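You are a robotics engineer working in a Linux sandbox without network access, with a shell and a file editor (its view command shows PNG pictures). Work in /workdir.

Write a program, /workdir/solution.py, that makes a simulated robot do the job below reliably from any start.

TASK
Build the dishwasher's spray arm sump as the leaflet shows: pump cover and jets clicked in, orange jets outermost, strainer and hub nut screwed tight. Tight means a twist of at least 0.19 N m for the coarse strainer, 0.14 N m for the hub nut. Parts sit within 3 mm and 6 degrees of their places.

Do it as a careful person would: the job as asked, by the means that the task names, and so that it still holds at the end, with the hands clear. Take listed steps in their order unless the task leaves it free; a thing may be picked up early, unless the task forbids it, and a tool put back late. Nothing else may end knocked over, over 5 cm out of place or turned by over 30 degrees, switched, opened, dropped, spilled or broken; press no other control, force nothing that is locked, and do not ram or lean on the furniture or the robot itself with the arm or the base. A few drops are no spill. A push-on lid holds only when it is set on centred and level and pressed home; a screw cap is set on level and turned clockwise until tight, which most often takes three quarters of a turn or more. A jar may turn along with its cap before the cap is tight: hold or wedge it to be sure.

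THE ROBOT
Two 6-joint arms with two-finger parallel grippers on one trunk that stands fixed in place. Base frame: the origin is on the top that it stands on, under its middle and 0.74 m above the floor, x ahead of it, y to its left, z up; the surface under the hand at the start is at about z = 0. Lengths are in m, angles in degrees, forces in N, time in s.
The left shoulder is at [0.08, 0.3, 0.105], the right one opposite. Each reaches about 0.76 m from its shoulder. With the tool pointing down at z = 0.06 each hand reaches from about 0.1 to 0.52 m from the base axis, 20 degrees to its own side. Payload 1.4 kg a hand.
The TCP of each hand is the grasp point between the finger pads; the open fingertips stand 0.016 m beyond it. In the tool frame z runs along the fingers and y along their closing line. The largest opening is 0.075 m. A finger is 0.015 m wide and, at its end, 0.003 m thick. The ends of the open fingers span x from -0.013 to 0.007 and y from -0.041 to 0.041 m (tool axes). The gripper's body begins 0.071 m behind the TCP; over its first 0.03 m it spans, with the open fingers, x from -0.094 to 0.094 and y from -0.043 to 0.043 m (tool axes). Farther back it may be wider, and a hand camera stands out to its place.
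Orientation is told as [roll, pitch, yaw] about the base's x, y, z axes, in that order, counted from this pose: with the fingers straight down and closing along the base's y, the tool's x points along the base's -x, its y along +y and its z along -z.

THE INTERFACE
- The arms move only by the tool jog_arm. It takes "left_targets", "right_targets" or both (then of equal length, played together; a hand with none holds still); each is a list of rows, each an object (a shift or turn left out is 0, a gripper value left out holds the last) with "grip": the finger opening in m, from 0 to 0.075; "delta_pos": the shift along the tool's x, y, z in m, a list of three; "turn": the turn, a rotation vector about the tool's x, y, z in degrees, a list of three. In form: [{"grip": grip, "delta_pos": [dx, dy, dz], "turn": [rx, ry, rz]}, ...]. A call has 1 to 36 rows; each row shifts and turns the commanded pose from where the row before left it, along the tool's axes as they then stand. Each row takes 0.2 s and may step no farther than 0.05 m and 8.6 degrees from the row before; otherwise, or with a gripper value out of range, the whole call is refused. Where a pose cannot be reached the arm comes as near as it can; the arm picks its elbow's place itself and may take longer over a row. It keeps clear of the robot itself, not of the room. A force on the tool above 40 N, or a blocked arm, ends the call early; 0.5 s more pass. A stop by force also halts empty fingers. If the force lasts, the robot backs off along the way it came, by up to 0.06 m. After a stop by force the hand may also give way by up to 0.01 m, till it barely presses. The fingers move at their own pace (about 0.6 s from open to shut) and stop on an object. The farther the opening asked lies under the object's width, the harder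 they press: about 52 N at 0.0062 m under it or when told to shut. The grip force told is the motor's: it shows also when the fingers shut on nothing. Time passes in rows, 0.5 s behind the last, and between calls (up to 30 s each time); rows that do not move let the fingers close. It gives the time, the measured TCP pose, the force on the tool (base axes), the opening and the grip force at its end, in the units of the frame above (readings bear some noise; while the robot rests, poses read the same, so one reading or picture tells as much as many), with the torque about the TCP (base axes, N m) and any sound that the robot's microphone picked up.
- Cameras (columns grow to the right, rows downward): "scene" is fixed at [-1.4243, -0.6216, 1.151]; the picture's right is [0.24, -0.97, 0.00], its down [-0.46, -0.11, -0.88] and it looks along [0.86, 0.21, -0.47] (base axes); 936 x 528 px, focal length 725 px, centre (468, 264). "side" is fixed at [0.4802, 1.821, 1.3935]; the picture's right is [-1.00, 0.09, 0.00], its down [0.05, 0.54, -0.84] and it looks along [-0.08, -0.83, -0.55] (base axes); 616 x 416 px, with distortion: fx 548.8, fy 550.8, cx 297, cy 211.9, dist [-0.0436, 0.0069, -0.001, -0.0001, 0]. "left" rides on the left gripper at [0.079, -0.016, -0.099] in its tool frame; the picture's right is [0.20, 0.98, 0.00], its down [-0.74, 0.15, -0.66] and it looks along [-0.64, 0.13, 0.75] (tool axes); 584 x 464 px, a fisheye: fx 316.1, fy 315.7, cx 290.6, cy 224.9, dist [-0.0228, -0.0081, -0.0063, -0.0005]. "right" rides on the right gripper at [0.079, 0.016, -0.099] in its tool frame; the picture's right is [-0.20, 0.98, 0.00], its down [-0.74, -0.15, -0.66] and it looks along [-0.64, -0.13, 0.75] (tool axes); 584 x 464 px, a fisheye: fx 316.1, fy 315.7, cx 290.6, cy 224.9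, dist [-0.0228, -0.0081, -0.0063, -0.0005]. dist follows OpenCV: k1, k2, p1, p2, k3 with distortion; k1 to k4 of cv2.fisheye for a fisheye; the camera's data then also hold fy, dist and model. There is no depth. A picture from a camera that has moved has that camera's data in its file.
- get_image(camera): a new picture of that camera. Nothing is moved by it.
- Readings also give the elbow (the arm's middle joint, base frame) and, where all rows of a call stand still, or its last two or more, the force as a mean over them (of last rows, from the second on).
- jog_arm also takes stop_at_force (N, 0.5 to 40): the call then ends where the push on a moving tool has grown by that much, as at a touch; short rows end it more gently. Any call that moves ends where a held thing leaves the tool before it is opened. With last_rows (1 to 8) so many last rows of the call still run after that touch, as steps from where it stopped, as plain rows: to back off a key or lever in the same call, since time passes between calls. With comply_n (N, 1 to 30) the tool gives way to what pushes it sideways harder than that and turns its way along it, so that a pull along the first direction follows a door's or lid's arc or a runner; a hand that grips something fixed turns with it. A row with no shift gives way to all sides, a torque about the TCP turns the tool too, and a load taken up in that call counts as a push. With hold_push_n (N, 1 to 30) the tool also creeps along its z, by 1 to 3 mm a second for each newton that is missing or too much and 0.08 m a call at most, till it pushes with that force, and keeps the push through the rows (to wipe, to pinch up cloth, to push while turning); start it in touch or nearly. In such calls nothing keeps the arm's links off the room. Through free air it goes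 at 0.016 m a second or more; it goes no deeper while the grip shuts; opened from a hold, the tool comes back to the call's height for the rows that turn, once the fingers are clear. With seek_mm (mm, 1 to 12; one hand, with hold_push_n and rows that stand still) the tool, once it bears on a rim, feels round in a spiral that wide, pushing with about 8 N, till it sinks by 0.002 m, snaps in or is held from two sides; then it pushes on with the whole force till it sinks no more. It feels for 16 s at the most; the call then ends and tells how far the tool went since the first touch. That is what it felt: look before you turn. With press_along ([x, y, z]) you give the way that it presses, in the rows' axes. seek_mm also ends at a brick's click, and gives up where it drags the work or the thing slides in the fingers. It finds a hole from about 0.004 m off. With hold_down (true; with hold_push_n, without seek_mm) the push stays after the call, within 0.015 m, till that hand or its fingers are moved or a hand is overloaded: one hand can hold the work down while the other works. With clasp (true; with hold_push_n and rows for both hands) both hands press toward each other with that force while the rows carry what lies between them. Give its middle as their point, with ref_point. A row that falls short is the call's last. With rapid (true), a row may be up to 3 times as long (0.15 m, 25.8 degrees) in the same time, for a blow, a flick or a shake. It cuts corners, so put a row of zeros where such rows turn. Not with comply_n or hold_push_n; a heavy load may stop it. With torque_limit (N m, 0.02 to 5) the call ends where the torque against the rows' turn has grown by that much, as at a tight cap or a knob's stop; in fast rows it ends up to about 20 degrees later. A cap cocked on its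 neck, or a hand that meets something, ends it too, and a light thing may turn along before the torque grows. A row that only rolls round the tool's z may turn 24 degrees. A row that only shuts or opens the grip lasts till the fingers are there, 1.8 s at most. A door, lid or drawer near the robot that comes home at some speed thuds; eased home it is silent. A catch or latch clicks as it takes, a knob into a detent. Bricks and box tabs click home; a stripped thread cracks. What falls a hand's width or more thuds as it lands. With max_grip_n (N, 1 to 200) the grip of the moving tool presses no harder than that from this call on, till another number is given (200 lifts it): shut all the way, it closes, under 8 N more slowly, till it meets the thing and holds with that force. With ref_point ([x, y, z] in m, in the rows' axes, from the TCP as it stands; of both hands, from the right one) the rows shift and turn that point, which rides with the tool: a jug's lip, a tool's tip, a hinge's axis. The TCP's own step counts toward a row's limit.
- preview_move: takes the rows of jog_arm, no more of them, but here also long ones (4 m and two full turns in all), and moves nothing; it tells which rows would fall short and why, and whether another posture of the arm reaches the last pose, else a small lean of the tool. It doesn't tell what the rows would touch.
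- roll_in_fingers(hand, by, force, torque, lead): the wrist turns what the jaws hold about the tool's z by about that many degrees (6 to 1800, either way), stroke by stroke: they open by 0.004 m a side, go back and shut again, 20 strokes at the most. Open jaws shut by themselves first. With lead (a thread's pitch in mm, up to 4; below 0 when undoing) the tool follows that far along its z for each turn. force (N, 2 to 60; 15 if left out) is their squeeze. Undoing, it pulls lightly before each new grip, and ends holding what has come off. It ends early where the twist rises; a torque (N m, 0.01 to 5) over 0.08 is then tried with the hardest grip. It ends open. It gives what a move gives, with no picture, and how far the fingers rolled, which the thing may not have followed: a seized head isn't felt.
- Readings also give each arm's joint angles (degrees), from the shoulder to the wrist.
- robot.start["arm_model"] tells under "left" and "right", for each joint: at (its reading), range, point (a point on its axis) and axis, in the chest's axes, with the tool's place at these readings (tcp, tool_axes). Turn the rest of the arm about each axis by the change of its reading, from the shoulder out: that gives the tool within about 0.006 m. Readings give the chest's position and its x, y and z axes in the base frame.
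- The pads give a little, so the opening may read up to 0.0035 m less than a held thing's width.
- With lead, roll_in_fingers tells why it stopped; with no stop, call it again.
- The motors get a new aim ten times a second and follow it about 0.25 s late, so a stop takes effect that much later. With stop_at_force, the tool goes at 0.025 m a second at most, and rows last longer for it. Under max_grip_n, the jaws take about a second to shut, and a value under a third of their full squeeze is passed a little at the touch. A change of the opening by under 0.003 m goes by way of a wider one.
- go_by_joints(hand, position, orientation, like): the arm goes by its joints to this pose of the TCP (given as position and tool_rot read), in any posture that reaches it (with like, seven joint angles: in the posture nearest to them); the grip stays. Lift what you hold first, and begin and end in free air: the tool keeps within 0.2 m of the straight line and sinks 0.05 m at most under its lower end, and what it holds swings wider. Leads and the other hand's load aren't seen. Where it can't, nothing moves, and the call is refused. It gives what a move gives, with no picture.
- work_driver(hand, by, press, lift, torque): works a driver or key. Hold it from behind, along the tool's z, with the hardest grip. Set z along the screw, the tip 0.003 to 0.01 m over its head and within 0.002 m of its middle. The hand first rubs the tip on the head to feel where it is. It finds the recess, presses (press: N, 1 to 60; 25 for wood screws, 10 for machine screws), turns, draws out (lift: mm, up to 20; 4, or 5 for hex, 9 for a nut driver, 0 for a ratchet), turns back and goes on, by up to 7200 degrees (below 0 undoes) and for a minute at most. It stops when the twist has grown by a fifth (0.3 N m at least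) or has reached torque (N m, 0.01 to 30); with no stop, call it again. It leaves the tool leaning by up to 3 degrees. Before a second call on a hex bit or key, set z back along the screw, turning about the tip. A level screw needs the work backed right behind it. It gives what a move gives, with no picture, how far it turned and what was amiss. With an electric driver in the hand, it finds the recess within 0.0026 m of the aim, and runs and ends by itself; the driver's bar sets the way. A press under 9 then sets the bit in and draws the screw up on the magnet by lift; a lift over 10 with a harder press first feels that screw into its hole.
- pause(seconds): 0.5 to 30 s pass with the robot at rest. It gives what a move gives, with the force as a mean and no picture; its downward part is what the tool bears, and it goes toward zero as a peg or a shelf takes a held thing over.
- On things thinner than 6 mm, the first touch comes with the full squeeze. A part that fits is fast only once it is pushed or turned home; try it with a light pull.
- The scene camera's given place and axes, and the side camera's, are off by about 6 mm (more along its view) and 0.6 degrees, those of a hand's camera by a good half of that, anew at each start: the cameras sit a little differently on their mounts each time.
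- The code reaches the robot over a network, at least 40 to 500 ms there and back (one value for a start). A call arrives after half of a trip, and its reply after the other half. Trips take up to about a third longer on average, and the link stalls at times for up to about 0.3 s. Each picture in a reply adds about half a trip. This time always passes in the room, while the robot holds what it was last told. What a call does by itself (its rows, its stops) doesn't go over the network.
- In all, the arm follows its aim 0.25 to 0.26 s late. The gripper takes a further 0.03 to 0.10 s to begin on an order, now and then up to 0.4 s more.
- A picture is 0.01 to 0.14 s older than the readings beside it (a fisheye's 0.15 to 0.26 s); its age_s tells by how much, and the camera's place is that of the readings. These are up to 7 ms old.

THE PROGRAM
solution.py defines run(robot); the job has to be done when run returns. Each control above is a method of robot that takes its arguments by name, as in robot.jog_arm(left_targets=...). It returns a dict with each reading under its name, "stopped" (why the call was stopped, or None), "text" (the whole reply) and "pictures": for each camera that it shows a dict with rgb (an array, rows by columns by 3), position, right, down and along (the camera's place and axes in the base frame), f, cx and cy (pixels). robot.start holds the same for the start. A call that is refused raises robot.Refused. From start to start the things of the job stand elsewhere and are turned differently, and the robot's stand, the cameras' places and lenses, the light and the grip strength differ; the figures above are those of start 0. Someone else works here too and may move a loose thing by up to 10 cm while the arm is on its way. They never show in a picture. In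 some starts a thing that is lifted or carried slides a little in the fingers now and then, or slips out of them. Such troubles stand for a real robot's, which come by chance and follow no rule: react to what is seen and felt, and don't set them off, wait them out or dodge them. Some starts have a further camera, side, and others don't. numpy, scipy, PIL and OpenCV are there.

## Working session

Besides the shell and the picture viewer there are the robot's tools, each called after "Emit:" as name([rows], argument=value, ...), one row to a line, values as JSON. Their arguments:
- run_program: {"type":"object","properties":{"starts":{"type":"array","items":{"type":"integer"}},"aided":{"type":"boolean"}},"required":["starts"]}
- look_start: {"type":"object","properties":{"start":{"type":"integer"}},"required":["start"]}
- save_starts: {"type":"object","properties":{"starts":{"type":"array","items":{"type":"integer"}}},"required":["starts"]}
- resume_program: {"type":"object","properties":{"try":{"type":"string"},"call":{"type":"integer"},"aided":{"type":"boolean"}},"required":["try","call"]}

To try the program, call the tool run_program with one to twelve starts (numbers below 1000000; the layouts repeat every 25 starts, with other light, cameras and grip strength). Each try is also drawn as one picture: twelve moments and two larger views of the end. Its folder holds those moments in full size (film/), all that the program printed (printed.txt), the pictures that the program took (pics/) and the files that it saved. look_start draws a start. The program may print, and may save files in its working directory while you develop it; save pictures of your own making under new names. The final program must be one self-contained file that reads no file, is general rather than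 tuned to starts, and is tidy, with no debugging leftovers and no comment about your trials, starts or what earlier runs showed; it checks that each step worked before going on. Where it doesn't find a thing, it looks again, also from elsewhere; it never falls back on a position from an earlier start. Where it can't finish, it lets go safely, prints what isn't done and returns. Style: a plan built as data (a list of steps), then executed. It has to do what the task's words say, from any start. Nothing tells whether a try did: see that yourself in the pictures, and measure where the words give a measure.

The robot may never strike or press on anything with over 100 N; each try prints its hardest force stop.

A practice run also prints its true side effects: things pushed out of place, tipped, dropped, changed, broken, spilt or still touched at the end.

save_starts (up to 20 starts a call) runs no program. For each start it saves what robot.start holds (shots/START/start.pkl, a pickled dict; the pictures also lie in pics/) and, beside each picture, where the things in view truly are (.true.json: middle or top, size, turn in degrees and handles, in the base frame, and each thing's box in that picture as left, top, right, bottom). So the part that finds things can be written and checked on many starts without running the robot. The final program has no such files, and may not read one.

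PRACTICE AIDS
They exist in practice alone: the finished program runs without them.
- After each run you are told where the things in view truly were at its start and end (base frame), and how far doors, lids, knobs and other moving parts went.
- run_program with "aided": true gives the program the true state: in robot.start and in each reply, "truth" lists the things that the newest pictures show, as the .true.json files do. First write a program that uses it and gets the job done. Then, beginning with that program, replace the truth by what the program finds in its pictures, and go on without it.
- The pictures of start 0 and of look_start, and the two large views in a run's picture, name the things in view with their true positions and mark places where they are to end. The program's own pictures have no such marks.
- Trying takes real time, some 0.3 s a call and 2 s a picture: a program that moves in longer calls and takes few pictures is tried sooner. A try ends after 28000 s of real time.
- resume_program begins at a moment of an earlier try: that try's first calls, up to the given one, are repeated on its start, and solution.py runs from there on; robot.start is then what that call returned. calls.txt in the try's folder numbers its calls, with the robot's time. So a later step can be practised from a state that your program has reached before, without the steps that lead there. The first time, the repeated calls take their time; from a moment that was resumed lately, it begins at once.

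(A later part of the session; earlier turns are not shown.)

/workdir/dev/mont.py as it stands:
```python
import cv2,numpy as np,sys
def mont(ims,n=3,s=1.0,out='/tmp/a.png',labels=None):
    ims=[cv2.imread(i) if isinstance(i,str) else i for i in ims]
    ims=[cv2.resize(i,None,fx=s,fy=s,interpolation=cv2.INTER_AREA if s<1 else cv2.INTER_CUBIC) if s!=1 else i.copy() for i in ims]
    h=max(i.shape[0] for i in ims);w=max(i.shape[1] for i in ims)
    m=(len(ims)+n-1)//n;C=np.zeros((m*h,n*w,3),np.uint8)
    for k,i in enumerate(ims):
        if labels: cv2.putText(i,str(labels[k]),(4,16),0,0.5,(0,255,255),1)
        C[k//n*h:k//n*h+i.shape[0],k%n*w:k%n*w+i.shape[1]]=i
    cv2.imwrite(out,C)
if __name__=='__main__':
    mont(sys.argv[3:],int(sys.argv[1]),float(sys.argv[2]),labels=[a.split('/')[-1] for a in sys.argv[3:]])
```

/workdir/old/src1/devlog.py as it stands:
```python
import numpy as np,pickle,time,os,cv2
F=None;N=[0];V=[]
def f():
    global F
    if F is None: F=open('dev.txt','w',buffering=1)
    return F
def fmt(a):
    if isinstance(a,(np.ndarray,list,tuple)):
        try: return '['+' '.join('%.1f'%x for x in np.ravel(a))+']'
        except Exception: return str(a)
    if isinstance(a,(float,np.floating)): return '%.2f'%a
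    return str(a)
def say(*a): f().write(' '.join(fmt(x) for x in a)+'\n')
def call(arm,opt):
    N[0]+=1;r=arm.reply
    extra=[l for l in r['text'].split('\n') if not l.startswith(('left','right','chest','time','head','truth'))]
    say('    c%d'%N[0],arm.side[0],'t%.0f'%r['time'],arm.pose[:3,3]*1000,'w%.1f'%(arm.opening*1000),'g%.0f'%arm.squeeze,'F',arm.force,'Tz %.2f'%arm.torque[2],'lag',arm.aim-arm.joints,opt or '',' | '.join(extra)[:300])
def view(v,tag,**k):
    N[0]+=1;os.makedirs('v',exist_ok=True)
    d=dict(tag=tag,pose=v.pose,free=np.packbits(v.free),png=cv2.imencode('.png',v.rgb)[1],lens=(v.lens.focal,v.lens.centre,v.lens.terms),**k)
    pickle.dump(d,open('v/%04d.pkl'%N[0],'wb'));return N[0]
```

```bash
cd /workdir; cat > dev/tw <<'E'
#!/bin/bash
# tw run pattern-from pattern-to nlast
grep -E "=====|TW|AFTER|TROUBLE|heard" /workdir/runs/$1*/dev.txt | awk -v a="$2" -v b="$3" '$0~a{on=1} $0~b{on=0} on' | sed 's/.*heard/heard/' | cut -c1-100 | awk '/TW cmd/{printf "%.0f/%.0f/%s/%s ", $3,$5,$7,$9; next} {print}' | tail -$4 | cut -c1-${W:-700}
E
chmod +x dev/tw; dev/tw 015_start97 "screw coarse" "insert thrust" 12; echo; dev/tw 015_start97 "screw hub" "click blue" 5; echo ---88;  dev/tw 015_start88 "screw coarse" "insert thrust" 4;  echo; dev/tw 015_start88 "screw hub" "click blue" 3; echo ---83;  dev/tw 015_start83 "screw coarse" "insert thrust" 4
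```

```text
  TW stroke -105.00 Tz -0.13 left 39.33 z 51.07
99/100/-0.11/42.10 98/100/-0.02/42.40 97/100/0.16/42.40 96/99/0.12/42.40 95/98/0.16/42.40 94/97/0.15/42.40 92/96/0.15/42.40 91/94/0.11/42.40 90/93/0.13/42.40 89/92/0.13/42.40 88/91/0.11/42.40 87/90/0.10/41.80 86/89/0.11/41.90 84/87/0.14/42.20 83/86/0.12/42.20 82/85/0.16/42.20 81/84/0.14/42.20 80/83/0.13/42.20 79/81/0.12/42.20 77/80/0.10/42.20 76/79/0.14/42.20 75/78/0.09/42.20 74/77/0.10/42.20 73/76/0.13/42.20 72/75/0.15/42.20 71/73/0.15/42.20 69/72/0.13/42.20   AFTER -105.00 [415.3 -88.5 81.4]
  TW stroke -105.00 Tz -0.12 left 44.89 z 51.73
95/95/-0.19/11.90 94/95/0.00/11.90 93/95/0.13/11.90 92/94/0.12/11.80 90/93/0.15/11.80 89/91/0.12/11.80 88/90/0.11/11.80 87/89/0.10/11.80 86/88/0.14/11.80 85/87/0.11/11.80 84/86/0.13/11.80 82/84/0.09/11.80 81/84/0.12/11.80 80/82/0.14/11.80 79/80/0.11/11.80 78/80/0.12/11.80 77/79/0.11/11.80 75/77/0.10/11.80 74/76/0.11/11.80 73/75/0.10/11.80 72/74/0.12/11.80 71/73/0.15/11.80 70/71/0.11/11.80 69/71/0.12/11.80 67/70/0.10/11.80 66/68/0.10/11.80 65/67/0.13/11.80   AFTER -210.00 [415.2 -88.9 79.7]
  TW stroke -105.00 Tz 0.11 left 0.96 z 48.32
  AFTER -315.00 [415.0 -87.5 78.7]
  TW stroke -90.00 Tz -0.16 left 38.84 z 48.54
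94/95/-0.12/11.30 93/95/0.00/11.30 91/95/0.14/11.30 90/94/0.17/11.30 89/93/0.17/11.30 88/91/0.14/11.30 87/90/0.20/11.30 86/89/0.21/11.40 84/88/0.24/11.40 83/87/0.25/11.40 82/86/0.28/11.40 81/85/0.27/11.40 80/84/0.34/11.40 79/83/0.28/11.40 78/82/0.33/11.50 76/80/0.32/11.50 75/80/0.29/11.50 74/79/0.39/11.50 73/77/0.41/11.50 72/76/0.37/11.50 71/75/0.41/11.50 69/74/0.41/11.50 68/73/0.38/11.50 67/72/0.43/11.50 66/71/0.43/11.50 65/70/0.45/11.50 64/69/0.44/11.50   AFTER -405.00 [414.9 -87.9 77.8]
TROUBLE the coarse strainer has left the fingers
===== screw coarse strainer 1
  TW stroke -105.00 Tz -0.07 left 103.94 z 47.74
157/157/-0.06/41.30 156/157/0.11/41.30 155/157/0.33/41.30 154/157/0.54/41.30 153/157/0.73/41.30 152/157/0.89/41.30 150/156/0.95/41.30 149/156/1.11/41.40 

175/176/-0.05/31.50 174/176/0.05/31.50 173/175/0.09/31.00 172/173/0.07/31.00 171/172/0.10/31.00 170/171/0.06/31.00 168/170/0.12/31.00 167/168/0.09/31.00 166/168/0.10/31.00 165/166/0.07/31.00 164/165/0.10/31.00 163/164/0.09/31.00 162/163/0.09/31.00 160/162/0.14/31.00 159/161/0.07/31.00 158/160/0.12/31.00 157/158/0.09/31.00 156/157/0.11/31.00 155/157/0.14/31.00 153/155/0.11/31.00 152/154/0.10/31.00 151/153/0.08/31.00 150/151/0.12/31.00 149/151/0.12/31.00 148/150/0.10/31.00 147/148/0.10/31.00 145/147/0.13/30.90   AFTER -2280.00 [459.0 -162.2 144.3]
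  TW stroke -120.00 Tz -0.15 left 116.53 z 132.71
175/175/-0.14/31.00 174/175/0.09/31.00 173/174/0.12/31.00 171/173/0.16/31.00 170/172/0.15/31.00 169/171/0.18/31.00 168/169/0.14/31.00 167/168/0.22/31.00 166/167/0.20/31.00 164/166/0.23/31.00 163/165/0.22/31.00 162/164/0.07/31.00 161/163/0.24/31.00 160/162/0.25/31.00 159/160/0.27/31.00 158/159/0.28/31.00 156/158/0.27/31.00 155/157/0.27/31.00 154/156/0.26/31.00 153/155/0.30/31.00 152/153/0.30/31.00 151/153/0.36/31.00 149/152/0.34/31.60 148/150/0.32/31.20 147/149/0.29/31.20 146/148/0.33/31.20 145/147/0.54/31.40   AFTER -2400.00 [458.2 -162.1 143.9]
  TW stroke -120.00 Tz -0.28 left 118.43 z 131.83
175/175/-0.27/31.10 174/175/0.01/31.10 173/175/0.25/31.10 172/174/0.58/31.20 171/173/0.54/31.20 170/172/0.57/31.10 168/171/0.55/31.10 167/169/0.52/31.10 166/168/0.47/31.00 165/167/0.49/31.00 164/166/0.51/30.70 163/165/0.51/30.70 161/164/0.54/30.60 160/162/0.43/30.60 159/161/0.33/30.60 158/160/0.37/30.60 157/159/0.42/30.60 156/158/0.51/30.60 155/157/0.49/30.70 153/156/0.50/30.70 152/155/0.59/31.00 151/154/0.53/31.00 150/152/0.43/31.00 149/151/0.56/31.20 148/150/0.57/31.20 146/149/0.65/31.20 145/148/0.64/31.20 
---88
  TW stroke -75.00 Tz 0.09 left 2.35 z 48.77
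  AFTER -405.00 [414.7 -85.7 79.1]
  TW stroke -90.00 Tz -0.10 left 79.95 z 48.49
122/122/-0.08/11.10 121/122/0.10/11.10 120/122/0.25/11.10 119/121/0.26/11.10 118/120/0.31/11.10 116/119/0.32/11.10 115/118/0.33/11.10 114/117/0.33/11.10 113/116/0.36/11.10 112/115/0.40/11.10 111/113/0.41/11.10 110/112/0.41/11.10 108/111/0.44/11.10 

===== screw hub nut 1
  TW stroke -120.00 Tz -0.28 left 117.21 z 132.44
167/168/-0.22/30.70 166/168/-0.15/30.80 165/167/0.22/30.80 164/167/0.24/30.80 163/165/0.26/30.80 162/164/0.26/30.80 160/163/0.26/30.80 159/163/0.25/30.80 158/161/0.32/30.80 157/160/0.27/30.80 156/159/0.32/30.80 155/158/0.30/30.80 153/156/0.32/30.80 152/155/0.31/30.80 151/154/0.33/30.80 150/153/0.29/30.80 149/152/0.46/30.80 
---83
  TW stroke -120.00 Tz -0.11 left 102.50 z 49.36
144/145/-0.15/41.30 143/145/-0.01/41.30 142/144/0.11/41.30 141/144/0.12/41.30 140/142/0.14/41.30 139/141/0.13/41.30 137/140/0.12/41.30 136/139/0.11/41.30 135/138/0.14/41.30 134/136/0.14/41.30 133/135/0.14/41.30 132/134/0.10/41.30 130/133/0.11/41.30 129/132/0.13/41.30 128/131/0.15/41.30 127/129/0.12/41.30 126/128/0.13/41.30 125/127/0.16/41.30 124/126/0.13/41.30 122/125/0.10/41.30 121/124/0.12/41.30 120/122/0.14/41.30 119/121/0.09/41.30 118/120/0.14/41.30 117/119/0.14/41.30 116/118/0.13/41.30 114/117/0.14/41.30   AFTER -510.00 [424.0 -94.1 79.4]
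  TW stroke -60.00 Tz -0.22 left 15.86 z 47.62
77/77/-0.23/41.40 76/77/-0.07/41.40 74/77/0.08/41.40 73/77/0.30/41.40 72/75/0.25/41.40 71/74/0.33/41.40 70/73/0.32/41.40 69/72/0.29/41.40 67/71/0.35/41.40 66/70/0.35/41.40 65/69/0.41/41.40 64/68/0.38/41.40 63/67/0.40/41.40 62/66/0.40/41.40 61/65/0.42/41.40 59/64/0.42/41.50 58/62/0.44/41.50 
```

```bash
cd /workdir; for s in 75 76 83 88 97; do d=runs/015_start$s; echo $s $(stat -c %y $d/v/$(ls $d/v | head -1) $d/dev.txt | cut -c12-19) $(ls $d/v | wc -l) pics; done; for s in 83 97; do awk '/click blue/{on=1} on' runs/015_start$s/dev.txt | grep -vE "^    c[0-9]|^  miss|spot|tilt|confirm" | head -22 | cut -c1-210; done
```

```text
75 23:05:32 23:19:17 122 pics
76 23:06:08 23:17:14 94 pics
83 23:05:30 00:24:28 198 pics
88 23:05:33 00:15:36 276 pics
97 23:05:28 00:31:07 188 pics
===== click blue jet 0
  option 15.40 239 158 57.38 57.28
grasp blue jet width 15.40 tool z [15.9 27.5 -94.8] joints [-34.7 7.9 97.8 75.8 18.4 95.0]
  look 2031 0.65 318 moved [-0.7 -1.8 -0.1] [-0.1 -0.0 -0.3] resid [-0.0 -0.0 -0.0] 
  look 2033 0.67 239 moved [-0.2 0.6 -0.0] [-0.0 0.0 -0.0] resid [-0.0 0.2 -0.0] 
  look 2036 0.62 188 moved [0.2 0.2 0.9] [-0.1 -0.2 -0.1] resid [-0.2 0.3 0.0] 
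  SLID
  hold 0.69 16 0.69 16 centre [-1.1 -0.0 11.9] turn [0.0 0.0 0.0]
TROUBLE the blue jet cannot be set in as it is held
===== click blue jet 1
  hold 0.73 17 0.76 18 centre [-1.0 -0.1 11.8] turn [0.1 0.0 -0.0]
  hold 0.70 16 0.71 17 centre [-1.0 -0.1 11.9] turn [0.0 0.0 -0.0]
  option 15.40 1 0 60 -inf
TROUBLE the blue jet cannot be taken hold of where it lies
===== click blue jet 2
  hold 0.71 17 0.72 15 centre [-1.0 -0.2 11.7] turn [0.0 0.0 -0.0]
  hold 0.71 17 0.73 15 centre [-1.0 -0.1 11.8] turn [0.0 -0.0 -0.0]
  option 15.40 1 0 60 -inf
TROUBLE the blue jet cannot be taken hold of where it lies
===== click blue jet 3
  hold 0.70 16 0.73 16 centre [-1.0 -0.1 11.8] turn [0.1 -0.0 -0.0]
  hold 0.71 16 0.74 16 centre [-1.0 -0.2 11.9] turn [0.1 -0.0 -0.0]
===== click blue jet 0
  option 15.40 268 180 57.72 56.14
grasp blue jet width 15.40 tool z [-5.4 -20.5 -97.7] joints [-38.7 -3.0 109.2 68.9 -11.2 -65.8]
  look 2193 0.72 92 moved [-2.6 4.2 -0.9] [0.4 0.5 0.2] resid [-0.0 0.3 0.3] 
  look 2195 0.68 100 moved [-0.4 1.3 -0.4] [0.2 0.2 0.1] resid [0.1 0.0 0.1] 
  look 2199 0.66 99 moved [0.4 -0.6 0.1] [-0.1 -0.1 -0.1] resid [0.1 -0.0 -0.0] 
  SLID
  hold 0.71 16 0.71 16 centre [-0.6 -0.1 12.8] turn [0.0 0.0 0.0]
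TROUBLE the blue jet cannot be set in as it is held
===== click blue jet 1
  hold 0.65 14 0.71 14 centre [-0.8 -0.0 12.8] turn [-0.0 -0.0 0.0]
  hold 0.65 15 0.69 13 centre [-0.6 -0.1 12.8] turn [0.0 -0.0 -0.0]
  option 15.40 1 0 60 -inf
TROUBLE the blue jet cannot be taken hold of where it lies
===== click blue jet 2
  hold 0.60 13 0.70 14 centre [-0.7 -0.0 12.9] turn [0.0 -0.0 -0.0]
  hold 0.60 13 0.61 14 centre [-0.7 -0.0 12.9] turn [-0.0 -0.0 0.0]
  option 15.40 1 0 60 -inf
TROUBLE the blue jet cannot be taken hold of where it lies
===== click blue jet 3
  hold 0.59 13 0.61 14 centre [-0.8 0.0 12.9] turn [-0.0 -0.0 0.0]
  hold 0.60 13 0.62 14 centre [-0.7 0.0 12.9] turn [-0.0 -0.0 0.0]
```

```bash
cd /workdir; W=190 dev/lg 015_start88 "click blue jet 0" "click blue jet 2" | grep -vE "spot|tilt|confirm" | cut -c1-190 | head -120
```

```text
===== click blue jet 0
grasp blue jet width 15.40 tool z [42 -11.1 -90.1] joints [-32.5 -5.3 114.2 46.4 7.6 16]
 c1533 r t2318 [301.5 -448.2 141.4] w29.9 g0 F [4 -2.4 2.8] T[0.10 0.04 0.05] hardest press of base, trunk or arm so far: 46 N | stops so far: 2
 look 1534 0.67 171 
 c1535 r t2320 [307.3 -450.6 70.2] w29.9 g0 F [-1.1 -0.9 3] T[0.03 0.02 0.08] hardest press of base, trunk or arm so far: 46 N | stops so far: 2
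 look 1536 0.64 165 
 c1537 r t2323 [313.6 -450.2 53.7] w29.9 g0 F [-0.7 -0.7 2.2] T[0.11 0.05 -0.01] hardest press of base, trunk or arm so far: 46 N | stops so far: 2
 look 1538 0.60 147 
 c1539 r t2325 [315.5 -451 49.3] w29.9 g0 F [-0.3 -1.1 2.8] T[0.09 0.02 -0.03] hardest press of base, trunk or arm so far: 46 N | stops so far: 2
 c1540 r t2327 [315.5 -450.8 47.8] w14.5 g34 F [-0.6 -0.2 3] T[0.05 0.03 -0.01] {'max_grip_n': 40} hardest press of base, trunk or arm so far: 46 N | stops so far: 2
 c1541 r t2328 [315.1 -450.5 59.9] w14.5 g34 F [-0.7 0 -3.9] T[0.04 -0.10 0.01] hardest press of base, trunk or arm so far: 46 N | stops so far: 2
 hold 0.45 10 0.69 14 centre [-1.2 0 11.1] turn [0 0 -0]
seat 52.92 joints [27.9 28.1 50.4 80.8 -13.4 -31.8]
 c1543 r t2334 [455.6 -104.6 182.4] w14.5 g34 F [8.5 4.9 4.6] T[0.02 0.06 0.02] hardest press of base, trunk or arm so far: 46 N | stops so far: 2
 hold 0.43 9 0.69 14 centre [-1.1 0 11.1] turn [-0 0 0]
 seat off [-3.8 5.5 32.2] [-0.5 0.7 1.3]
 c1545 r t2336 [457.5 -105.3 172.3] w14.5 g34 F [7.6 4.5 4.9] T[0.01 0.12 0.05] hardest press of base, trunk or arm so far: 46 N | stops so far: 2
 c1546 r t2338 [457.8 -108.2 166.3] w14.5 g34 F [7.5 4.6 4.9] T[0.00 0.08 0.03] hardest press of base, trunk or arm so far: 46 N | stops so far: 2
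 c1547 r t2339 [458.2 -107.8 166] w14.5 g34 F [7.5 4.4 5] T[0.04 0.11 0.08] hardest press of base, trunk or arm so far: 46 N | stops so far: 2
 c1548 r t2340 [457.6 -108.1 163.9] w14.5 g34 F [7.8 4.8 5] T[0.04 0.07 0.03] hardest press of base, trunk or arm so far: 46 N | stops so far: 2
 c1549 r t2342 [457 -107.9 162.5] w14.5 g34 F [8.2 5.1 4] T[-0.03 0.09 0.07] hardest press of base, trunk or arm so far: 46 N | stops so far: 2
 c1550 r t2343 [457.1 -107.8 162.3] w14.5 g34 F [4.3 3.2 1.5] T[-0.01 0.10 0.02] hardest press of base, trunk or arm so far: 46 N | stops so far: 2
 hold 0.44 10 0.68 14 centre [-1.2 0.1 11.2] turn [-0 0 0]
 seat off [-0.4 -1.1 13.3] [1.3 -0.6 -10.3]
 c1552 r t2345 [459 -106.8 163] w14.5 g34 F [8.8 5.9 5] T[-0.01 0.13 0.05] hardest press of base, trunk or arm so far: 46 N | stops so far: 2
 c1553 r t2346 [461.3 -109.5 163.6] w14.5 g33 F [6.2 4.2 3.9] T[0.02 0.08 -0.05] hardest press of base, trunk or arm so far: 46 N | stops so far: 2
 c1554 r t2347 [458.9 -108.1 164.1] w14.5 g34 F [4 1.9 1.7] T[0.06 0.07 0.01] hardest press of base, trunk or arm so far: 46 N | stops so far: 2
 c1555 r t2349 [457.1 -107.4 165.2] w14.5 g34 F [8.5 2.9 5.5] T[-0.01 0.11 0.07] hardest press of base, trunk or arm so far: 46 N | stops so far: 2
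 c1556 r t2350 [457.1 -107 165.2] w14.5 g34 F [7.5 4.8 3.8] T[-0.03 0.08 0.07] hardest press of base, trunk or arm so far: 46 N | stops so far: 2
 SLID
 hold 0.70 14 0.70 14 centre [-1.9 0 12.4] turn [0 0 0]
 seat off [3.2 -0.6 15.2] [-1.7 -10.1 -4.6]
 c1558 r t2352 [453.5 -106.4 169.8] w14.5 g34 F [-9.5 -3.7 -6.6] T[-0.01 -0.10 -0.08] hardest press of base, trunk or arm so far: 46 N | stops so far: 2
 c1559 r t2354 [451.6 -106.9 171.9] w14.5 g34 F [-3.5 -0.3 -1] T[-0.03 0.01 -0.05] hardest press of base, trunk or arm so far: 46 N | stops so far: 2
 c1560 r t2356 [455.9 -109.8 161.4] w14.5 g34 F [-10.2 -3.3 -5.6] T[-0.04 -0.01 -0.07] hardest press of base, trunk or arm so far: 46 N | stops so far: 2
 c1561 r t2357 [459.7 -107.5 163.4] w14.5 g34 F [-2 0.2 -0.2] T[-0.10 0.06 0.04] hardest press of base, trunk or arm so far: 46 N | stops so far: 2
 c1562 r t2358 [458.6 -107.7 163.3] w14.5 g34 F [-4.9 -1.8 -1.7] T[-0.06 0.03 -0.06] hardest press of base, trunk or arm so far: 46 N | stops so far: 2
 hold 0.68 14 0.68 14 centre [-1.8 -0 12.4] turn [0 0 -0]
 seat off [0.8 1 13] [1.2 -1.3 3.8]
 c1564 r t2361 [459.1 -108 164.2] w14.5 g34 F [-7.1 -2.5 -2.5] T[-0.04 -0.01 -0.08] hardest press of base, trunk or arm so far: 46 N | stops so far: 2
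 c1565 r t2362 [459 -108 158.1] w14.5 g34 F [-8.8 -3.3 -4.4] T[-0.05 0.00 -0.09] hardest press of base, trunk or arm so far: 46 N | stops so far: 2
 c1566 r t2363 [459 -108.4 158.9] w14.5 g34 F [4.7 3.4 1.5] T[-0.05 0.05 -0.03] hardest press of base, trunk or arm so far: 46 N | stops so far: 2
 c1567 r t2365 [459.1 -108.6 159.1] w14.5 g34 F [5.2 3.6 1.3] T[0.00 0.03 -0.08] hardest press of base, trunk or arm so far: 46 N | stops so far: 2
 c1568 r t2366 [459.3 -109 159.6] w14.5 g34 F [-0.8 0.4 -3] T[-0.04 -0.03 -0.07] hardest press of base, trunk or arm so far: 46 N | stops so far: 2
 c1569 r t2368 [458.3 -108 158.9] w14.5 g34 F [0.5 0.9 2] T[-0.06 0.07 -0.06] hardest press of base, trunk or arm so far: 46 N | stops so far: 2
 probe got 8.24
 c1570 r t2369 [457.8 -108.5 157.8] w14.5 g34 F [8.1 4.5 4.6] T[-0.04 0.06 0.02] hardest press of base, trunk or arm so far: 46 N | stops so far: 2
 hold 0.71 8 0.63 8 centre [-1.8 0 12.4] turn [0 0 -0]
 seat off [0.2 0.8 6.1] [0.8 0.3 11.7]
 c1572 r t2388 [456.1 -108.9 145.4] w14.5 g34 F [4 1.3 10.2] T[-0.20 0.01 -0.06] {'hold_push_n': 15, 'seek_mm': 3} the right tool went since the first touch: [-0.0001, 0.0002, -0.0014] | har
 c1573 r t2390 [457 -108.9 148.1] w14.5 g34 F [-3.2 -2 0.3] T[0.01 -0.01 -0.05] {'stop_at_force': 1} hardest press of base, trunk or arm so far: 46 N | stops so far: 2 | stopped in row 4 (ri
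 sought -1.40
 c1574 r t2392 [459 -108.9 149.4] w14.5 g34 F [-7.9 -3.2 -3.4] T[0.02 -0.16 0.01] hardest press of base, trunk or arm so far: 46 N | stops so far: 2
 down -1.23
 c1575 r t2394 [457.6 -109.6 146.7] w14.5 g33 F [-3 -1.5 13.1] T[-0.04 -0.18 0.02] hardest press of base, trunk or arm so far: 46 N | stops so far: 2
 c1576 r t2395 [458.5 -109.1 148.7] w14.5 g34 F [-6.1 -3.3 -0.3] T[0.02 -0.12 -0.01] hardest press of base, trunk or arm so far: 46 N | stops so far: 2
 c1577 r t2398 [458.7 -110.1 145.8] w14.5 g34 F [-1 -0.1 18.3] T[-0.01 -0.20 -0.03] hardest press of base, trunk or arm so far: 46 N | stops so far: 2
 c1578 r t2399 [459.9 -108.7 148.8] w14.5 g34 F [-5.9 -3.5 -2.3] T[0.04 -0.10 0.02] hardest press of base, trunk or arm so far: 46 N | stops so far: 2
 c1579 r t2401 [459.3 -110.1 143.4] w14.5 g34 F [-2.4 -0.8 21.3] T[0.04 -0.29 -0.07] hardest press of base, trunk or arm so far: 46 N | stops so far: 2
 c1580 r t2402 [461 -109.2 147.5] w14.5 g34 F [-6.9 -3.6 -0.3] T[0.02 -0.13 0.02] hardest press of base, trunk or arm so far: 46 N | stops so far: 2
 c1581 r t2403 [461.2 -109 148] w14.5 g34 F [-1.1 -0.4 1] T[-0.03 -0.01 0.01] hardest press of base, trunk or arm so far: 46 N | stops so far: 2
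 c1582 r t2405 [460.9 -109.1 153.7] w14.5 g33 F [-9.9 -4.6 -5.4] T[0.03 -0.11 -0.02] hardest press of base, trunk or arm so far: 46 N | stops so far: 2
 hold 0.62 7 0.60 7 centre [-1.9 -0 12.4] turn [0 0 -0]
 seat off [1.1 0.5 3.2] [-0.3 -2.7 12.7]
 c1584 r t2408 [493.5 -87.5 173.3] w14.5 g34 F [-3.4 -0.3 -0.3] T[0.05 0.02 0.06] hardest press of base, trunk or arm so far: 46 N | stops so far: 2
 hold 0.68 14 0.69 14 centre [-2 0.1 12.4] turn [-0 -0 0]
 seat off [35.1 22.3 23.9] [4 -8 2.3]
 c1586 r t2410 [497.7 -85.3 175.1] w14.5 g34 F [-4.2 -0.8 -1.1] T[0.05 -0.03 0.06] hardest press of base, trunk or arm so far: 46 N | stops so far: 2
 c1587 r t2411 [498.5 -85.3 164.7] w14.5 g34 F [-5.2 -1.7 -2.1] T[0.03 -0.04 0.04] hardest press of base, trunk or arm so far: 46 N | stops so far: 2
 c1588 r t2412 [494.2 -87.7 146.7] w14.5 g33 F [3.4 2.7 3] T[-0.04 0.07 0.03] hardest press of base, trunk or arm so far: 46 N | stops so far: 2
 c1589 r t2418 [465.8 -103.6 150.2] w14.5 g34 F [11.5 7.3 3.4] T[-0.06 0.03 0.04] hardest press of base, trunk or arm so far: 46 N | stops so far: 2
 c1590 r t2420 [461.9 -108.3 155.4] w14.5 g34 F [8 4.3 3.9] T[0.10 -0.06 -0.03] hardest press of base, trunk or arm so far: 46 N | stops so far: 2
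 hold 0.74 8 0.69 9 centre [-1.9 -0.1 12.2] turn [0 0 -0]
 seat off [0 0.5 5.1] [0.4 -1.4 4.3]
 c1592 r t2423 [460.7 -108.6 159.4] w14.5 g33 F [7.2 4.1 2.6] T[0.07 -0.03 -0.04] hardest press of base, trunk or arm so far: 46 N | stops so far: 2
 c1593 r t2424 [460.4 -108.9 161.4] w14.5 g34 F [8.2 4.6 3.5] T[0.05 -0.04 0.10] hardest press of base, trunk or arm so far: 46 N | stops so far: 2
 c1594 r t2425 [459.5 -109.1 161.4] w14.5 g34 F [9.2 4.6 4.2] T[0.05 -0.01 0.05] hardest press of base, trunk or arm so far: 46 N | stops so far: 2
 c1595 r t2426 [460.3 -108.1 161.8] w14.5 g34 F [4.1 2.2 1.2] T[0.08 -0.04 0.05] hardest press of base, trunk or arm so far: 46 N | stops so far: 2
 c1596 r t2427 [460.3 -108.1 161.5] w14.5 g34 F [9.5 5.4 4.3] T[0.03 0.02 0.05] hardest press of base, trunk or arm so far: 46 N | stops so far: 2
 c1597 r t2430 [460 -109.8 159.9] w14.5 g34 F [-1.2 -0.4 0.7] T[0.03 0.02 0.07] hardest press of base, trunk or arm so far: 46 N | stops so far: 2
 probe got 10.08
 c1598 r t2431 [459.4 -110.1 159.4] w14.5 g34 F [2.5 1.4 -0.2] T[0.03 0.01 0.01] hardest press of base, trunk or arm so far: 46 N | stops so far: 2
 hold 0.68 14 0.70 14 centre [-2 0 12.4] turn [-0 -0 0]
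 seat off [-1.4 -2.8 9.2] [1.1 -1.8 -1.3]
 c1600 r t2437 [459.7 -110.9 148.3] w14.5 g33 F [6.7 3.6 8.7] T[0.04 -0.04 -0.02] {'hold_push_n': 15, 'seek_mm': 3} the right tool went since the first touch: [-0.0001, -0.0001, -0.0071] | h
 sought -1.05
 c1601 r t2438 [460.2 -109 145.8] w14.5 g34 F [-8.8 -4.2 -4.9] T[-0.01 -0.10 0.03] hardest press of base, trunk or arm so far: 46 N | stops so far: 2
 down -4.27
 c1602 r t2440 [450.7 -113.7 108.3] w14.5 g34 F [0.4 0.3 2.5] T[0.03 -0.01 0.03] hardest press of base, trunk or arm so far: 46 N | stops so far: 2
 c1603 r t2442 [450.5 -113.9 110.1] w14.5 g34 F [-8.2 -2.8 -3.5] T[0.03 -0.02 0.03] hardest press of base, trunk or arm so far: 46 N | stops so far: 2
 c1604 r t2444 [448 -115.4 96.5] w14.5 g33 F [0.8 0.8 15.3] T[0.05 -0.05 -0.04] hardest press of base, trunk or arm so far: 46 N | stops so far: 2
 c1605 r t2445 [448.1 -115.2 97.7] w14.5 g34 F [-4.1 -1.8 -0.1] T[0.02 -0.07 -0.02] hardest press of base, trunk or arm so far: 46 N | stops so far: 2
 c1606 r t2447 [447.3 -116.4 94.7] w14.5 g34 F [0.3 0.6 23.2] T[0.04 -0.18 -0.02] hardest press of base, trunk or arm so far: 46 N | stops so far: 2
 c1607 r t2449 [448.2 -116 97.3] w14.5 g33 F [-2.8 -1.3 1.1] T[0.00 -0.08 0.03] hardest press of base, trunk or arm so far: 46 N | stops so far: 2
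 c1608 r t2450 [448 -115.8 97.7] w14.5 g34 F [-6.3 -3 -1.6] T[0.05 -0.06 -0.01] hardest press of base, trunk or arm so far: 46 N | stops so far: 2
 c1609 r t2452 [452 -114 105.4] w14.5 g34 F [-8.2 -2.6 -3.2] T[0.02 -0.06 -0.04] hardest press of base, trunk or arm so far: 46 N | stops so far: 2
 hold 0.66 13 0.67 14 centre [-2.1 0 12.4] turn [-0 -0 0]
 seat off [-13.8 -6.9 -45] [-2.6 6.8 -4.6]
 c1611 r t2454 [451.6 -112.5 105.8] w14.5 g33 F [-0.3 -0.7 0.3] T[0.02 -0.05 -0.01] hardest press of base, trunk or arm so far: 46 N | stops so far: 2
 c1612 r t2455 [452.5 -111.1 105.5] w29.7 g0 F [-0.5 -0.1 0] T[0.06 -0.03 -0.03] {'max_grip_n': 200} hardest press of base, trunk or arm so far: 46 N | stops so far: 2
 c1613 r t2456 [487 -91.9 138.7] w29.7 g0 F [-8.5 -4.9 -4.5] T[0.05 -0.04 0.08] hardest press of base, trunk or arm so far: 46 N | stops so far: 2
 look 1614 0.72 53 
 c1615 r t2459 [484.7 -92.5 179.4] w29.7 g0 F [8.6 3.7 5] T[-0.01 0.10 0.05] hardest press of base, trunk or arm so far: 46 N | stops so far: 2
 look 1616 0.61 32 
 c1617 r t2463 [480.2 -93.3 252.6] w29.7 g0 F [6.7 4 6.5] T[-0.11 0.03 -0.03] hardest press of base, trunk or arm so far: 46 N | stops so far: 2
 look 1618 0.56 31 
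TROUBLE the blue jet does not sit in its place
===== click blue jet 1
 c1619 r t2466 [337.8 -147.8 246.9] w29.7 g0 F [3.2 0.6 3.2] T[-0.14 0.03 0.02] hardest press of base, trunk or arm so far: 46 N | stops so far: 2
 look 1620 0.57 157 
 look 1621 0.56 155 
 c1622 r t2470 [338.2 -148.7 244.2] w29.7 g0 F [0 1.8 2.5] T[-0.10 -0.06 -0.03] hardest press of base, trunk or arm so far: 46 N | stops so far: 2
 look 1623 0.72 180 
 c1624 r t2472 [262.7 -58.1 241.8] w29.7 g0 F [-3.3 -1.9 -4.4] T[0.00 -0.03 -0.02] hardest press of base, trunk or arm so far: 46 N | stops so far: 2
 look 1625 0.75 169 
 c1626 r t2474 [153.5 0.4 243.5] w29.7 g0 F [0.8 -0.2 -2.5] T[0.06 -0.03 -0.11] hardest press of base, trunk or arm so far: 46 N | stops so far: 2
 look 1627 0.71 112 
 c1628 r t2478 [372.3 -263.2 247.9] w29.7 g0 F [3.2 0.3 2.9] T[0.04 0.00 0.04] hardest press of base, trunk or arm so far: 46 N | stops so far: 2
 look 1629 0.73 158 
 c1630 r t2480 [362.1 -384.3 240.9] w29.7 g0 F [3.1 -2.3 3.4] T[0.03 0.07 0.03] hardest press of base, trunk or arm so far: 46 N | stops so far: 2
```

```bash
cd /workdir; sed -i 's/extra=\[l for l in r\[.text.\].split(.\\n.) if not l.startswith((/&"hardest","stops so far",/' src/devlog.py; grep -n "extra=" src/devlog.py; grep -E "^    c(157[2-9]|158[0-9]|161[1-3]) " runs/015_start88/dev.txt | sed 's/hardest.*far: 2//' | cut -c1-230; grep -nE "^ *15(8[0-9]) |^158[0-9]" runs/015_start88/calls.txt | head -5 | cut -c1-300; tail -3 runs/015_start88/calls.txt | cut -c1-300
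```

```text
17:    extra=[l for l in r['text'].split('\n') if not l.startswith(("hardest","stops so far",'left','right','chest','time','head','truth'))]
    c1572 r t2388 [456.1 -108.9 145.4] w14.5 g34 F [4.0 1.3 10.2] T[-0.20 0.01 -0.06] lag [-0.7 15.7 -30.0 23.9 1.3 1.2] {'hold_push_n': 15, 'seek_mm': 3} the right tool went since the first touch: [-0.0001, 0.0002, -0.0014] | 
    c1573 r t2390 [457.0 -108.9 148.1] w14.5 g34 F [-3.2 -2.0 0.3] T[0.01 -0.01 -0.05] lag [0.0 0.1 0.8 -0.4 0.2 0.0] {'stop_at_force': 1}  | stopped in row 4 (right hand): the force on the tool changed by as much as was asked; th
    c1574 r t2392 [459.0 -108.9 149.4] w14.5 g34 F [-7.9 -3.2 -3.4] T[0.02 -0.16 0.01] lag [-0.1 0.5 0.3 1.5 0.3 0.0]  
    c1575 r t2394 [457.6 -109.6 146.7] w14.5 g33 F [-3.0 -1.5 13.1] T[-0.04 -0.18 0.02] lag [0.0 4.8 2.9 3.5 -0.1 0.0]  
    c1576 r t2395 [458.5 -109.1 148.7] w14.5 g34 F [-6.1 -3.3 -0.3] T[0.02 -0.12 -0.01] lag [-0.0 0.2 0.3 0.1 -0.1 0.1]  
    c1577 r t2398 [458.7 -110.1 145.8] w14.5 g34 F [-1.0 -0.1 18.3] T[-0.01 -0.20 -0.03] lag [-0.1 5.8 3.8 3.1 -0.4 0.2]  
    c1578 r t2399 [459.9 -108.7 148.8] w14.5 g34 F [-5.9 -3.5 -2.3] T[0.04 -0.10 0.02] lag [-0.1 0.1 0.7 0.0 0.0 0.1]  
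    c1579 r t2401 [459.3 -110.1 143.4] w14.5 g34 F [-2.4 -0.8 21.3] T[0.04 -0.29 -0.07] lag [-0.1 6.9 4.7 3.3 -0.2 0.3]  
    c1580 r t2402 [461.0 -109.2 147.5] w14.5 g34 F [-6.9 -3.6 -0.3] T[0.02 -0.13 0.02] lag [0.0 0.4 0.5 0.3 -0.1 0.0]  
    c1581 r t2403 [461.2 -109.0 148.0] w14.5 g34 F [-1.1 -0.4 1.0] T[-0.03 -0.01 0.01] lag [0.0 0.1 -0.0 0.1 -0.0 0.1]  
    c1582 r t2405 [460.9 -109.1 153.7] w14.5 g33 F [-9.9 -4.6 -5.4] T[0.03 -0.11 -0.02] lag [0.0 0.6 -0.6 0.3 -0.0 0.0]  
    c1584 r t2408 [493.5 -87.5 173.3] w14.5 g34 F [-3.4 -0.3 -0.3] T[0.05 0.02 0.06] lag [-0.4 0.4 0.3 -0.2 -0.9 -0.7]  
    c1586 r t2410 [497.7 -85.3 175.1] w14.5 g34 F [-4.2 -0.8 -1.1] T[0.05 -0.03 0.06] lag [-0.3 -0.4 1.7 -1.3 -0.8 -0.7]  
    c1587 r t2411 [498.5 -85.3 164.7] w14.5 g34 F [-5.2 -1.7 -2.1] T[0.03 -0.04 0.04] lag [-0.3 -1.9 3.7 -2.0 -0.7 -0.6]  
    c1588 r t2412 [494.2 -87.7 146.7] w14.5 g33 F [3.4 2.7 3.0] T[-0.04 0.07 0.03] lag [-0.3 -0.3 -1.3 -0.3 -0.7 -0.6]  
    c1589 r t2418 [465.8 -103.6 150.2] w14.5 g34 F [11.5 7.3 3.4] T[-0.06 0.03 0.04] lag [-0.4 -2.3 0.9 1.4 -1.1 -0.4]  
    c1611 r t2454 [451.6 -112.5 105.8] w14.5 g33 F [-0.3 -0.7 0.3] T[0.02 -0.05 -0.01] lag [-0.0 -0.1 0.3 -0.1 -0.0 -0.0]  
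    c1612 r t2455 [452.5 -111.1 105.5] w29.7 g0 F [-0.5 -0.1 0.0] T[0.06 -0.03 -0.03] lag [-0.1 0.0 -0.0 0.5 -0.4 0.1] {'max_grip_n': 200} 
    c1613 r t2456 [487.0 -91.9 138.7] w29.7 g0 F [-8.5 -4.9 -4.5] T[0.05 -0.04 0.08] lag [0.5 0.5 0.3 -0.5 -0.6 -0.6]  
1580:1580 2402.2 s jog_arm
1581:1581 2403.4 s jog_arm
1582:1582 2405.1 s jog_arm
1583:1583 2405.4 s get_image
1584:1584 2407.9 s jog_arm
1724 2621.9 s get_image
1725 2622.6 s get_image
1726 2626.6 s jog_arm
```

```bash
cd /workdir; dev/py vw.py 015_start88 1544 1563 1571 1583
```

```text
(no output)
```

View /tmp/a.png

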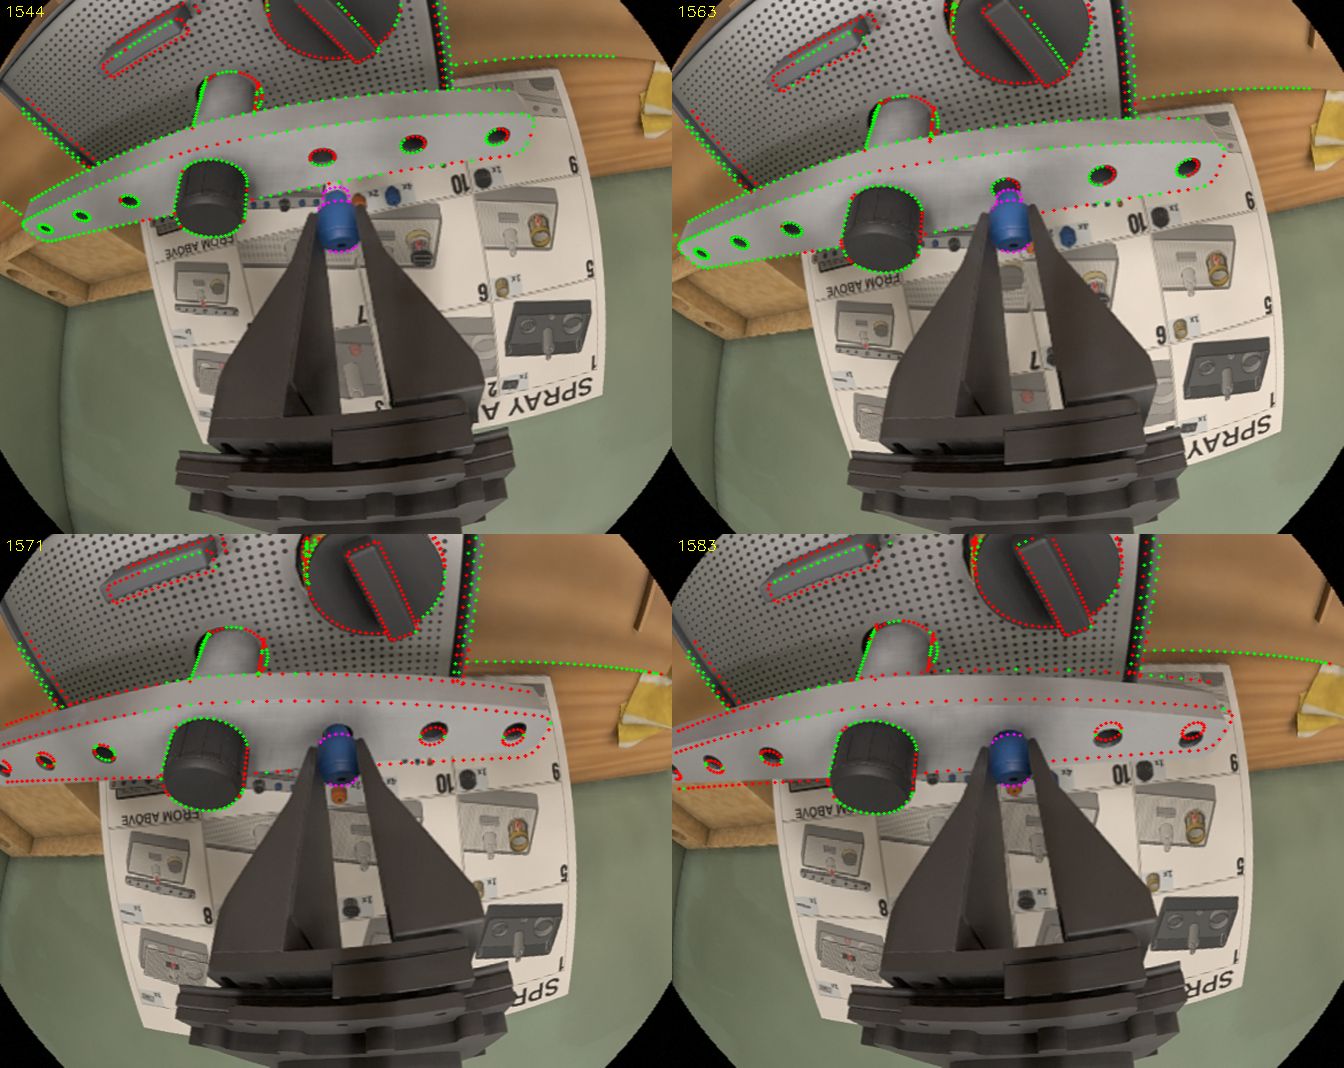

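```bash
cd /workdir; awk '/c1543 /{on=1} /c1573 /{on=0} on' runs/015_start88/dev.txt | sed 's/hardest.*far: 2//' | grep -vE "hold|SLID" | sed -e 's/ T\[[^]]*\]//' -e 's/ w14.5 g3.//' -e 's/ fr \[.*//' | cut -c1-200
```

```text
    c1543 r t2334 [455.6 -104.6 182.4] F [8.5 4.9 4.6] lag [-0.3 -1.8 1.5 -1.6 -0.8 -0.7]  
  look 1544 0.85 87 moved [-1.0 2.6 -0.6] [0.0 0.1 0.3] resid [0.1 0.2 -0.1] TRUE [465.0 -104.0 167.0] tilt 2 yaw -80.0 err [-5.1 1.4 -0.3]
  sight spray arm 0.81 221 by [-0.1 -0.2 0.1] [-0.1 0.0 0.0] at [457.8 -159.8 123.4] TRUE [461.0 -160.0 124.0] tilt 0 yaw 83.0 err [-3.1 0.4 -0.7]
  seat off [-3.8 5.5 32.2] [-0.5 0.7 1.3]
    c1545 r t2336 [457.5 -105.3 172.3] F [7.6 4.5 4.9] lag [-0.3 -0.8 0.5 -0.4 -0.6 -0.8]  
  miss [0.2 -2.3 -8.2 0.1 0.4 -0.4] way [-1.0 -1.0 1.0 -1.0 -1.0 -1.0]
    c1546 r t2338 [457.8 -108.2 166.3] F [7.5 4.6 4.9] lag [-0.3 -0.9 0.8 -0.6 -0.8 -0.7]  
  miss [-0.1 1.2 -2.2 -0.2 0.7 6.2] way [-1.0 -1.0 1.0 -1.0 -1.0 -1.0]
    c1547 r t2339 [458.2 -107.8 166.0] F [7.5 4.4 5.0] lag [-0.2 -0.9 1.0 -0.6 -0.7 -0.6]  
  miss [-0.5 0.7 -1.9 -0.6 0.9 7.7] way [-1.0 -1.0 1.0 -1.0 -1.0 -1.0]
    c1548 r t2340 [457.6 -108.1 163.9] F [7.8 4.8 5.0] lag [-0.2 -0.8 0.7 -0.6 -0.5 -0.5]  
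  miss [0.2 1.1 0.2 -0.8 0.7 9.0] way [-1.0 -1.0 1.0 -1.0 -1.0 -1.0]
    c1549 r t2342 [457.0 -107.9 162.5] F [8.2 5.1 4.0] lag [-0.2 -0.9 0.7 -0.6 -0.5 -0.6]  
  miss [0.9 0.8 1.6 -1.0 0.5 9.8] way [-1.0 -1.0 1.0 -1.0 -1.0 -1.0]
    c1550 r t2343 [457.1 -107.8 162.3] F [4.3 3.2 1.5] lag [-0.2 -0.8 0.6 -1.0 -0.5 -0.6]  
  look 1551 0.81 92 moved [0.5 -0.1 0.3] [0.0 -0.1 -0.1] resid [0.0 0.1 -0.1] TRUE [468.0 -111.0 148.0] tilt 1 yaw -92.0 err [-5.1 1.6 -0.4]
  sight spray arm 0.77 201 by [-0.1 0.0 -0.1] [-0.1 -0.0 -0.0] at [457.7 -159.8 123.3] TRUE [461.0 -160.0 124.0] tilt 0 yaw 83.0 err [-3.2 0.2 -0.6]
  seat off [-0.4 -1.1 13.3] [1.3 -0.6 -10.3]
  miss [0.4 1.1 1.7 -1.3 0.6 10.3] way [-1.0 -1.0 1.0 -1.0 -1.0 -1.0]
    c1552 r t2345 [459.0 -106.8 163.0] F [8.8 5.9 5.0] lag [-0.2 -0.8 0.7 -0.6 -0.5 -0.8]  
  miss [-1.5 -0.4 0.9 -1.9 1.0 11.0] way [-1.0 -1.0 1.0 -1.0 -1.0 -1.0]
    c1553 r t2346 [461.3 -109.5 163.6] F [6.2 4.2 3.9] lag [0.4 -0.7 0.4 -0.5 -0.6 1.1]  
  miss [-4.0 2.5 0.2 -0.2 1.4 6.5] way [1.0 -1.0 1.0 -1.0 -1.0 1.0]
    c1554 r t2347 [458.9 -108.1 164.1] F [4.0 1.9 1.7] lag [0.5 -0.8 0.6 -1.0 -0.5 0.7]  
  miss [-1.5 1.4 -0.3 1.5 1.2 2.3] way [1.0 -1.0 1.0 -1.0 -1.0 1.0]
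    c1555 r t2349 [457.1 -107.4 165.2] F [8.5 2.9 5.5] lag [0.3 -0.9 0.9 -0.8 -0.5 -0.9]  
  miss [0.2 0.6 -1.4 0.6 1.3 4.1] way [1.0 -1.0 1.0 -1.0 -1.0 -1.0]
    c1556 r t2350 [457.1 -107.0 165.2] F [7.5 4.8 3.8] lag [0.3 -1.1 0.8 -0.7 -0.5 -0.8]  
  look 1557 0.85 91 moved [0.2 0.4 -0.1] [0.0 -0.0 0.0] resid [-0.0 0.1 -0.1] TRUE [468.0 -109.0 151.0] tilt 0 yaw -86.0 err [-3.3 0.7 -1.5]
  sight spray arm 0.78 209 by [0.0 -0.0 0.1] [0.0 -0.1 0.0] at [457.7 -159.8 123.4] TRUE [461.0 -160.0 124.0] tilt 0 yaw 83.0 err [-3.3 0.2 -0.7]
  seat off [3.2 -0.6 15.2] [-1.7 -10.1 -4.6]
  miss [-3.2 0.6 -0.2 1.7 10.1 4.6] way [1.0 -1.0 1.0 -1.0 -1.0 -1.0]
    c1558 r t2352 [453.5 -106.4 169.8] F [-9.5 -3.7 -6.6] lag [-0.5 2.1 -1.4 1.4 1.0 1.0]  
  miss [3.6 -1.6 -4.2 -1.0 2.3 -0.5] way [-1.0 1.0 -1.0 1.0 1.0 1.0]
    c1559 r t2354 [451.6 -106.9 171.9] F [-3.5 -0.3 -1.0] lag [-0.6 2.0 -0.7 0.4 0.7 0.7]  
  miss [5.8 -1.2 -6.2 -1.0 1.9 -0.9] way [-1.0 1.0 -1.0 1.0 1.0 1.0]
    c1560 r t2356 [455.9 -109.8 161.4] F [-10.2 -3.3 -5.6] lag [-0.2 1.1 -1.6 0.4 0.7 0.6]  
  miss [1.9 2.1 4.3 -0.3 0.8 -1.1] way [-1.0 1.0 -1.0 1.0 1.0 1.0]
    c1561 r t2357 [459.7 -107.5 163.4] F [-2.0 0.2 -0.2] lag [-0.1 0.9 -0.9 -0.5 0.7 -0.8]  
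  miss [-2.3 -0.5 2.3 -1.0 1.7 -0.1] way [-1.0 1.0 -1.0 -1.0 1.0 -1.0]
    c1562 r t2358 [458.6 -107.7 163.3] F [-4.9 -1.8 -1.7] lag [-0.1 0.9 -0.9 -0.7 0.9 1.0]  
  look 1563 0.79 86 moved [0.4 0.2 0.9] [0.1 -0.2 -0.0] resid [0.1 0.1 -0.0] TRUE [467.0 -108.0 149.0] tilt 9 yaw -78.0 err [-2.7 0.7 -1.8]
  sight spray arm 0.79 206 by [0.3 -0.0 -0.2] [-0.0 -0.0 -0.1] at [458.0 -159.8 123.2] TRUE [461.0 -160.0 124.0] tilt 0 yaw 83.0 err [-3.3 0.2 -0.6]
  seat off [0.8 1.0 13.0] [1.2 -1.3 3.8]
  miss [-0.8 -1.0 -2.0 -1.2 1.3 -3.8] way [-1.0 1.0 -1.0 -1.0 1.0 1.0]
    c1564 r t2361 [459.1 -108.0 164.2] F [-7.1 -2.5 -2.5] lag [-0.1 1.1 -0.6 -0.9 0.8 0.8]  
  miss [-1.1 -0.5 -2.7 -0.9 1.3 -6.4] way [-1.0 1.0 -1.0 -1.0 1.0 1.0]
    c1565 r t2362 [459.0 -108.0 158.1] F [-8.8 -3.3 -4.4] lag [-0.1 0.7 -0.6 -0.7 0.7 0.8]  
  miss [-0.5 -0.6 3.5 -0.4 0.3 -9.4] way [-1.0 1.0 -1.0 -1.0 1.0 1.0]
    c1566 r t2363 [459.0 -108.4 158.9] F [4.7 3.4 1.5] lag [-0.0 -1.0 -0.7 -0.5 0.7 0.5]  
  miss [-0.5 -0.2 2.8 -0.4 0.3 -10.1] way [-1.0 -1.0 -1.0 -1.0 1.0 1.0]
    c1567 r t2365 [459.1 -108.6 159.1] F [5.2 3.6 1.3] lag [-0.0 -1.4 -0.7 -0.5 0.8 0.7]  
  miss [-0.6 0.0 2.5 -0.4 0.4 -10.3] way [-1.0 -1.0 -1.0 -1.0 1.0 1.0]
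    c1568 r t2366 [459.3 -109.0 159.6] F [-0.8 0.4 -3.0] lag [-0.0 -1.5 -0.5 -0.7 1.0 0.8]  
    c1569 r t2368 [458.3 -108.0 158.9] F [0.5 0.9 2.0] lag [-0.0 1.7 -0.7 -0.4 0.6 1.1]  
  probe got 8.24
    c1570 r t2369 [457.8 -108.5 157.8] F [8.1 4.5 4.6] lag [0.0 -0.0 -0.2 -0.1 0.1 0.0]  
  look 1571 0.74 89 moved [-0.0 0.7 -0.2] [0.0 -0.0 0.1] resid [0.1 0.1 -0.0] TRUE [466.0 -109.0 142.0] tilt 10 yaw -69.0 err [-3.5 1.3 -1.4]
  sight spray arm 0.76 177 by [-0.4 -0.5 0.6] [-0.4 -0.1 1.1] at [457.5 -160.3 123.8] TRUE [461.0 -160.0 125.0] tilt 1 yaw 84.0 err [-3.0 0.2 -1.8]
  seat off [0.2 0.8 6.1] [0.8 0.3 11.7]
```

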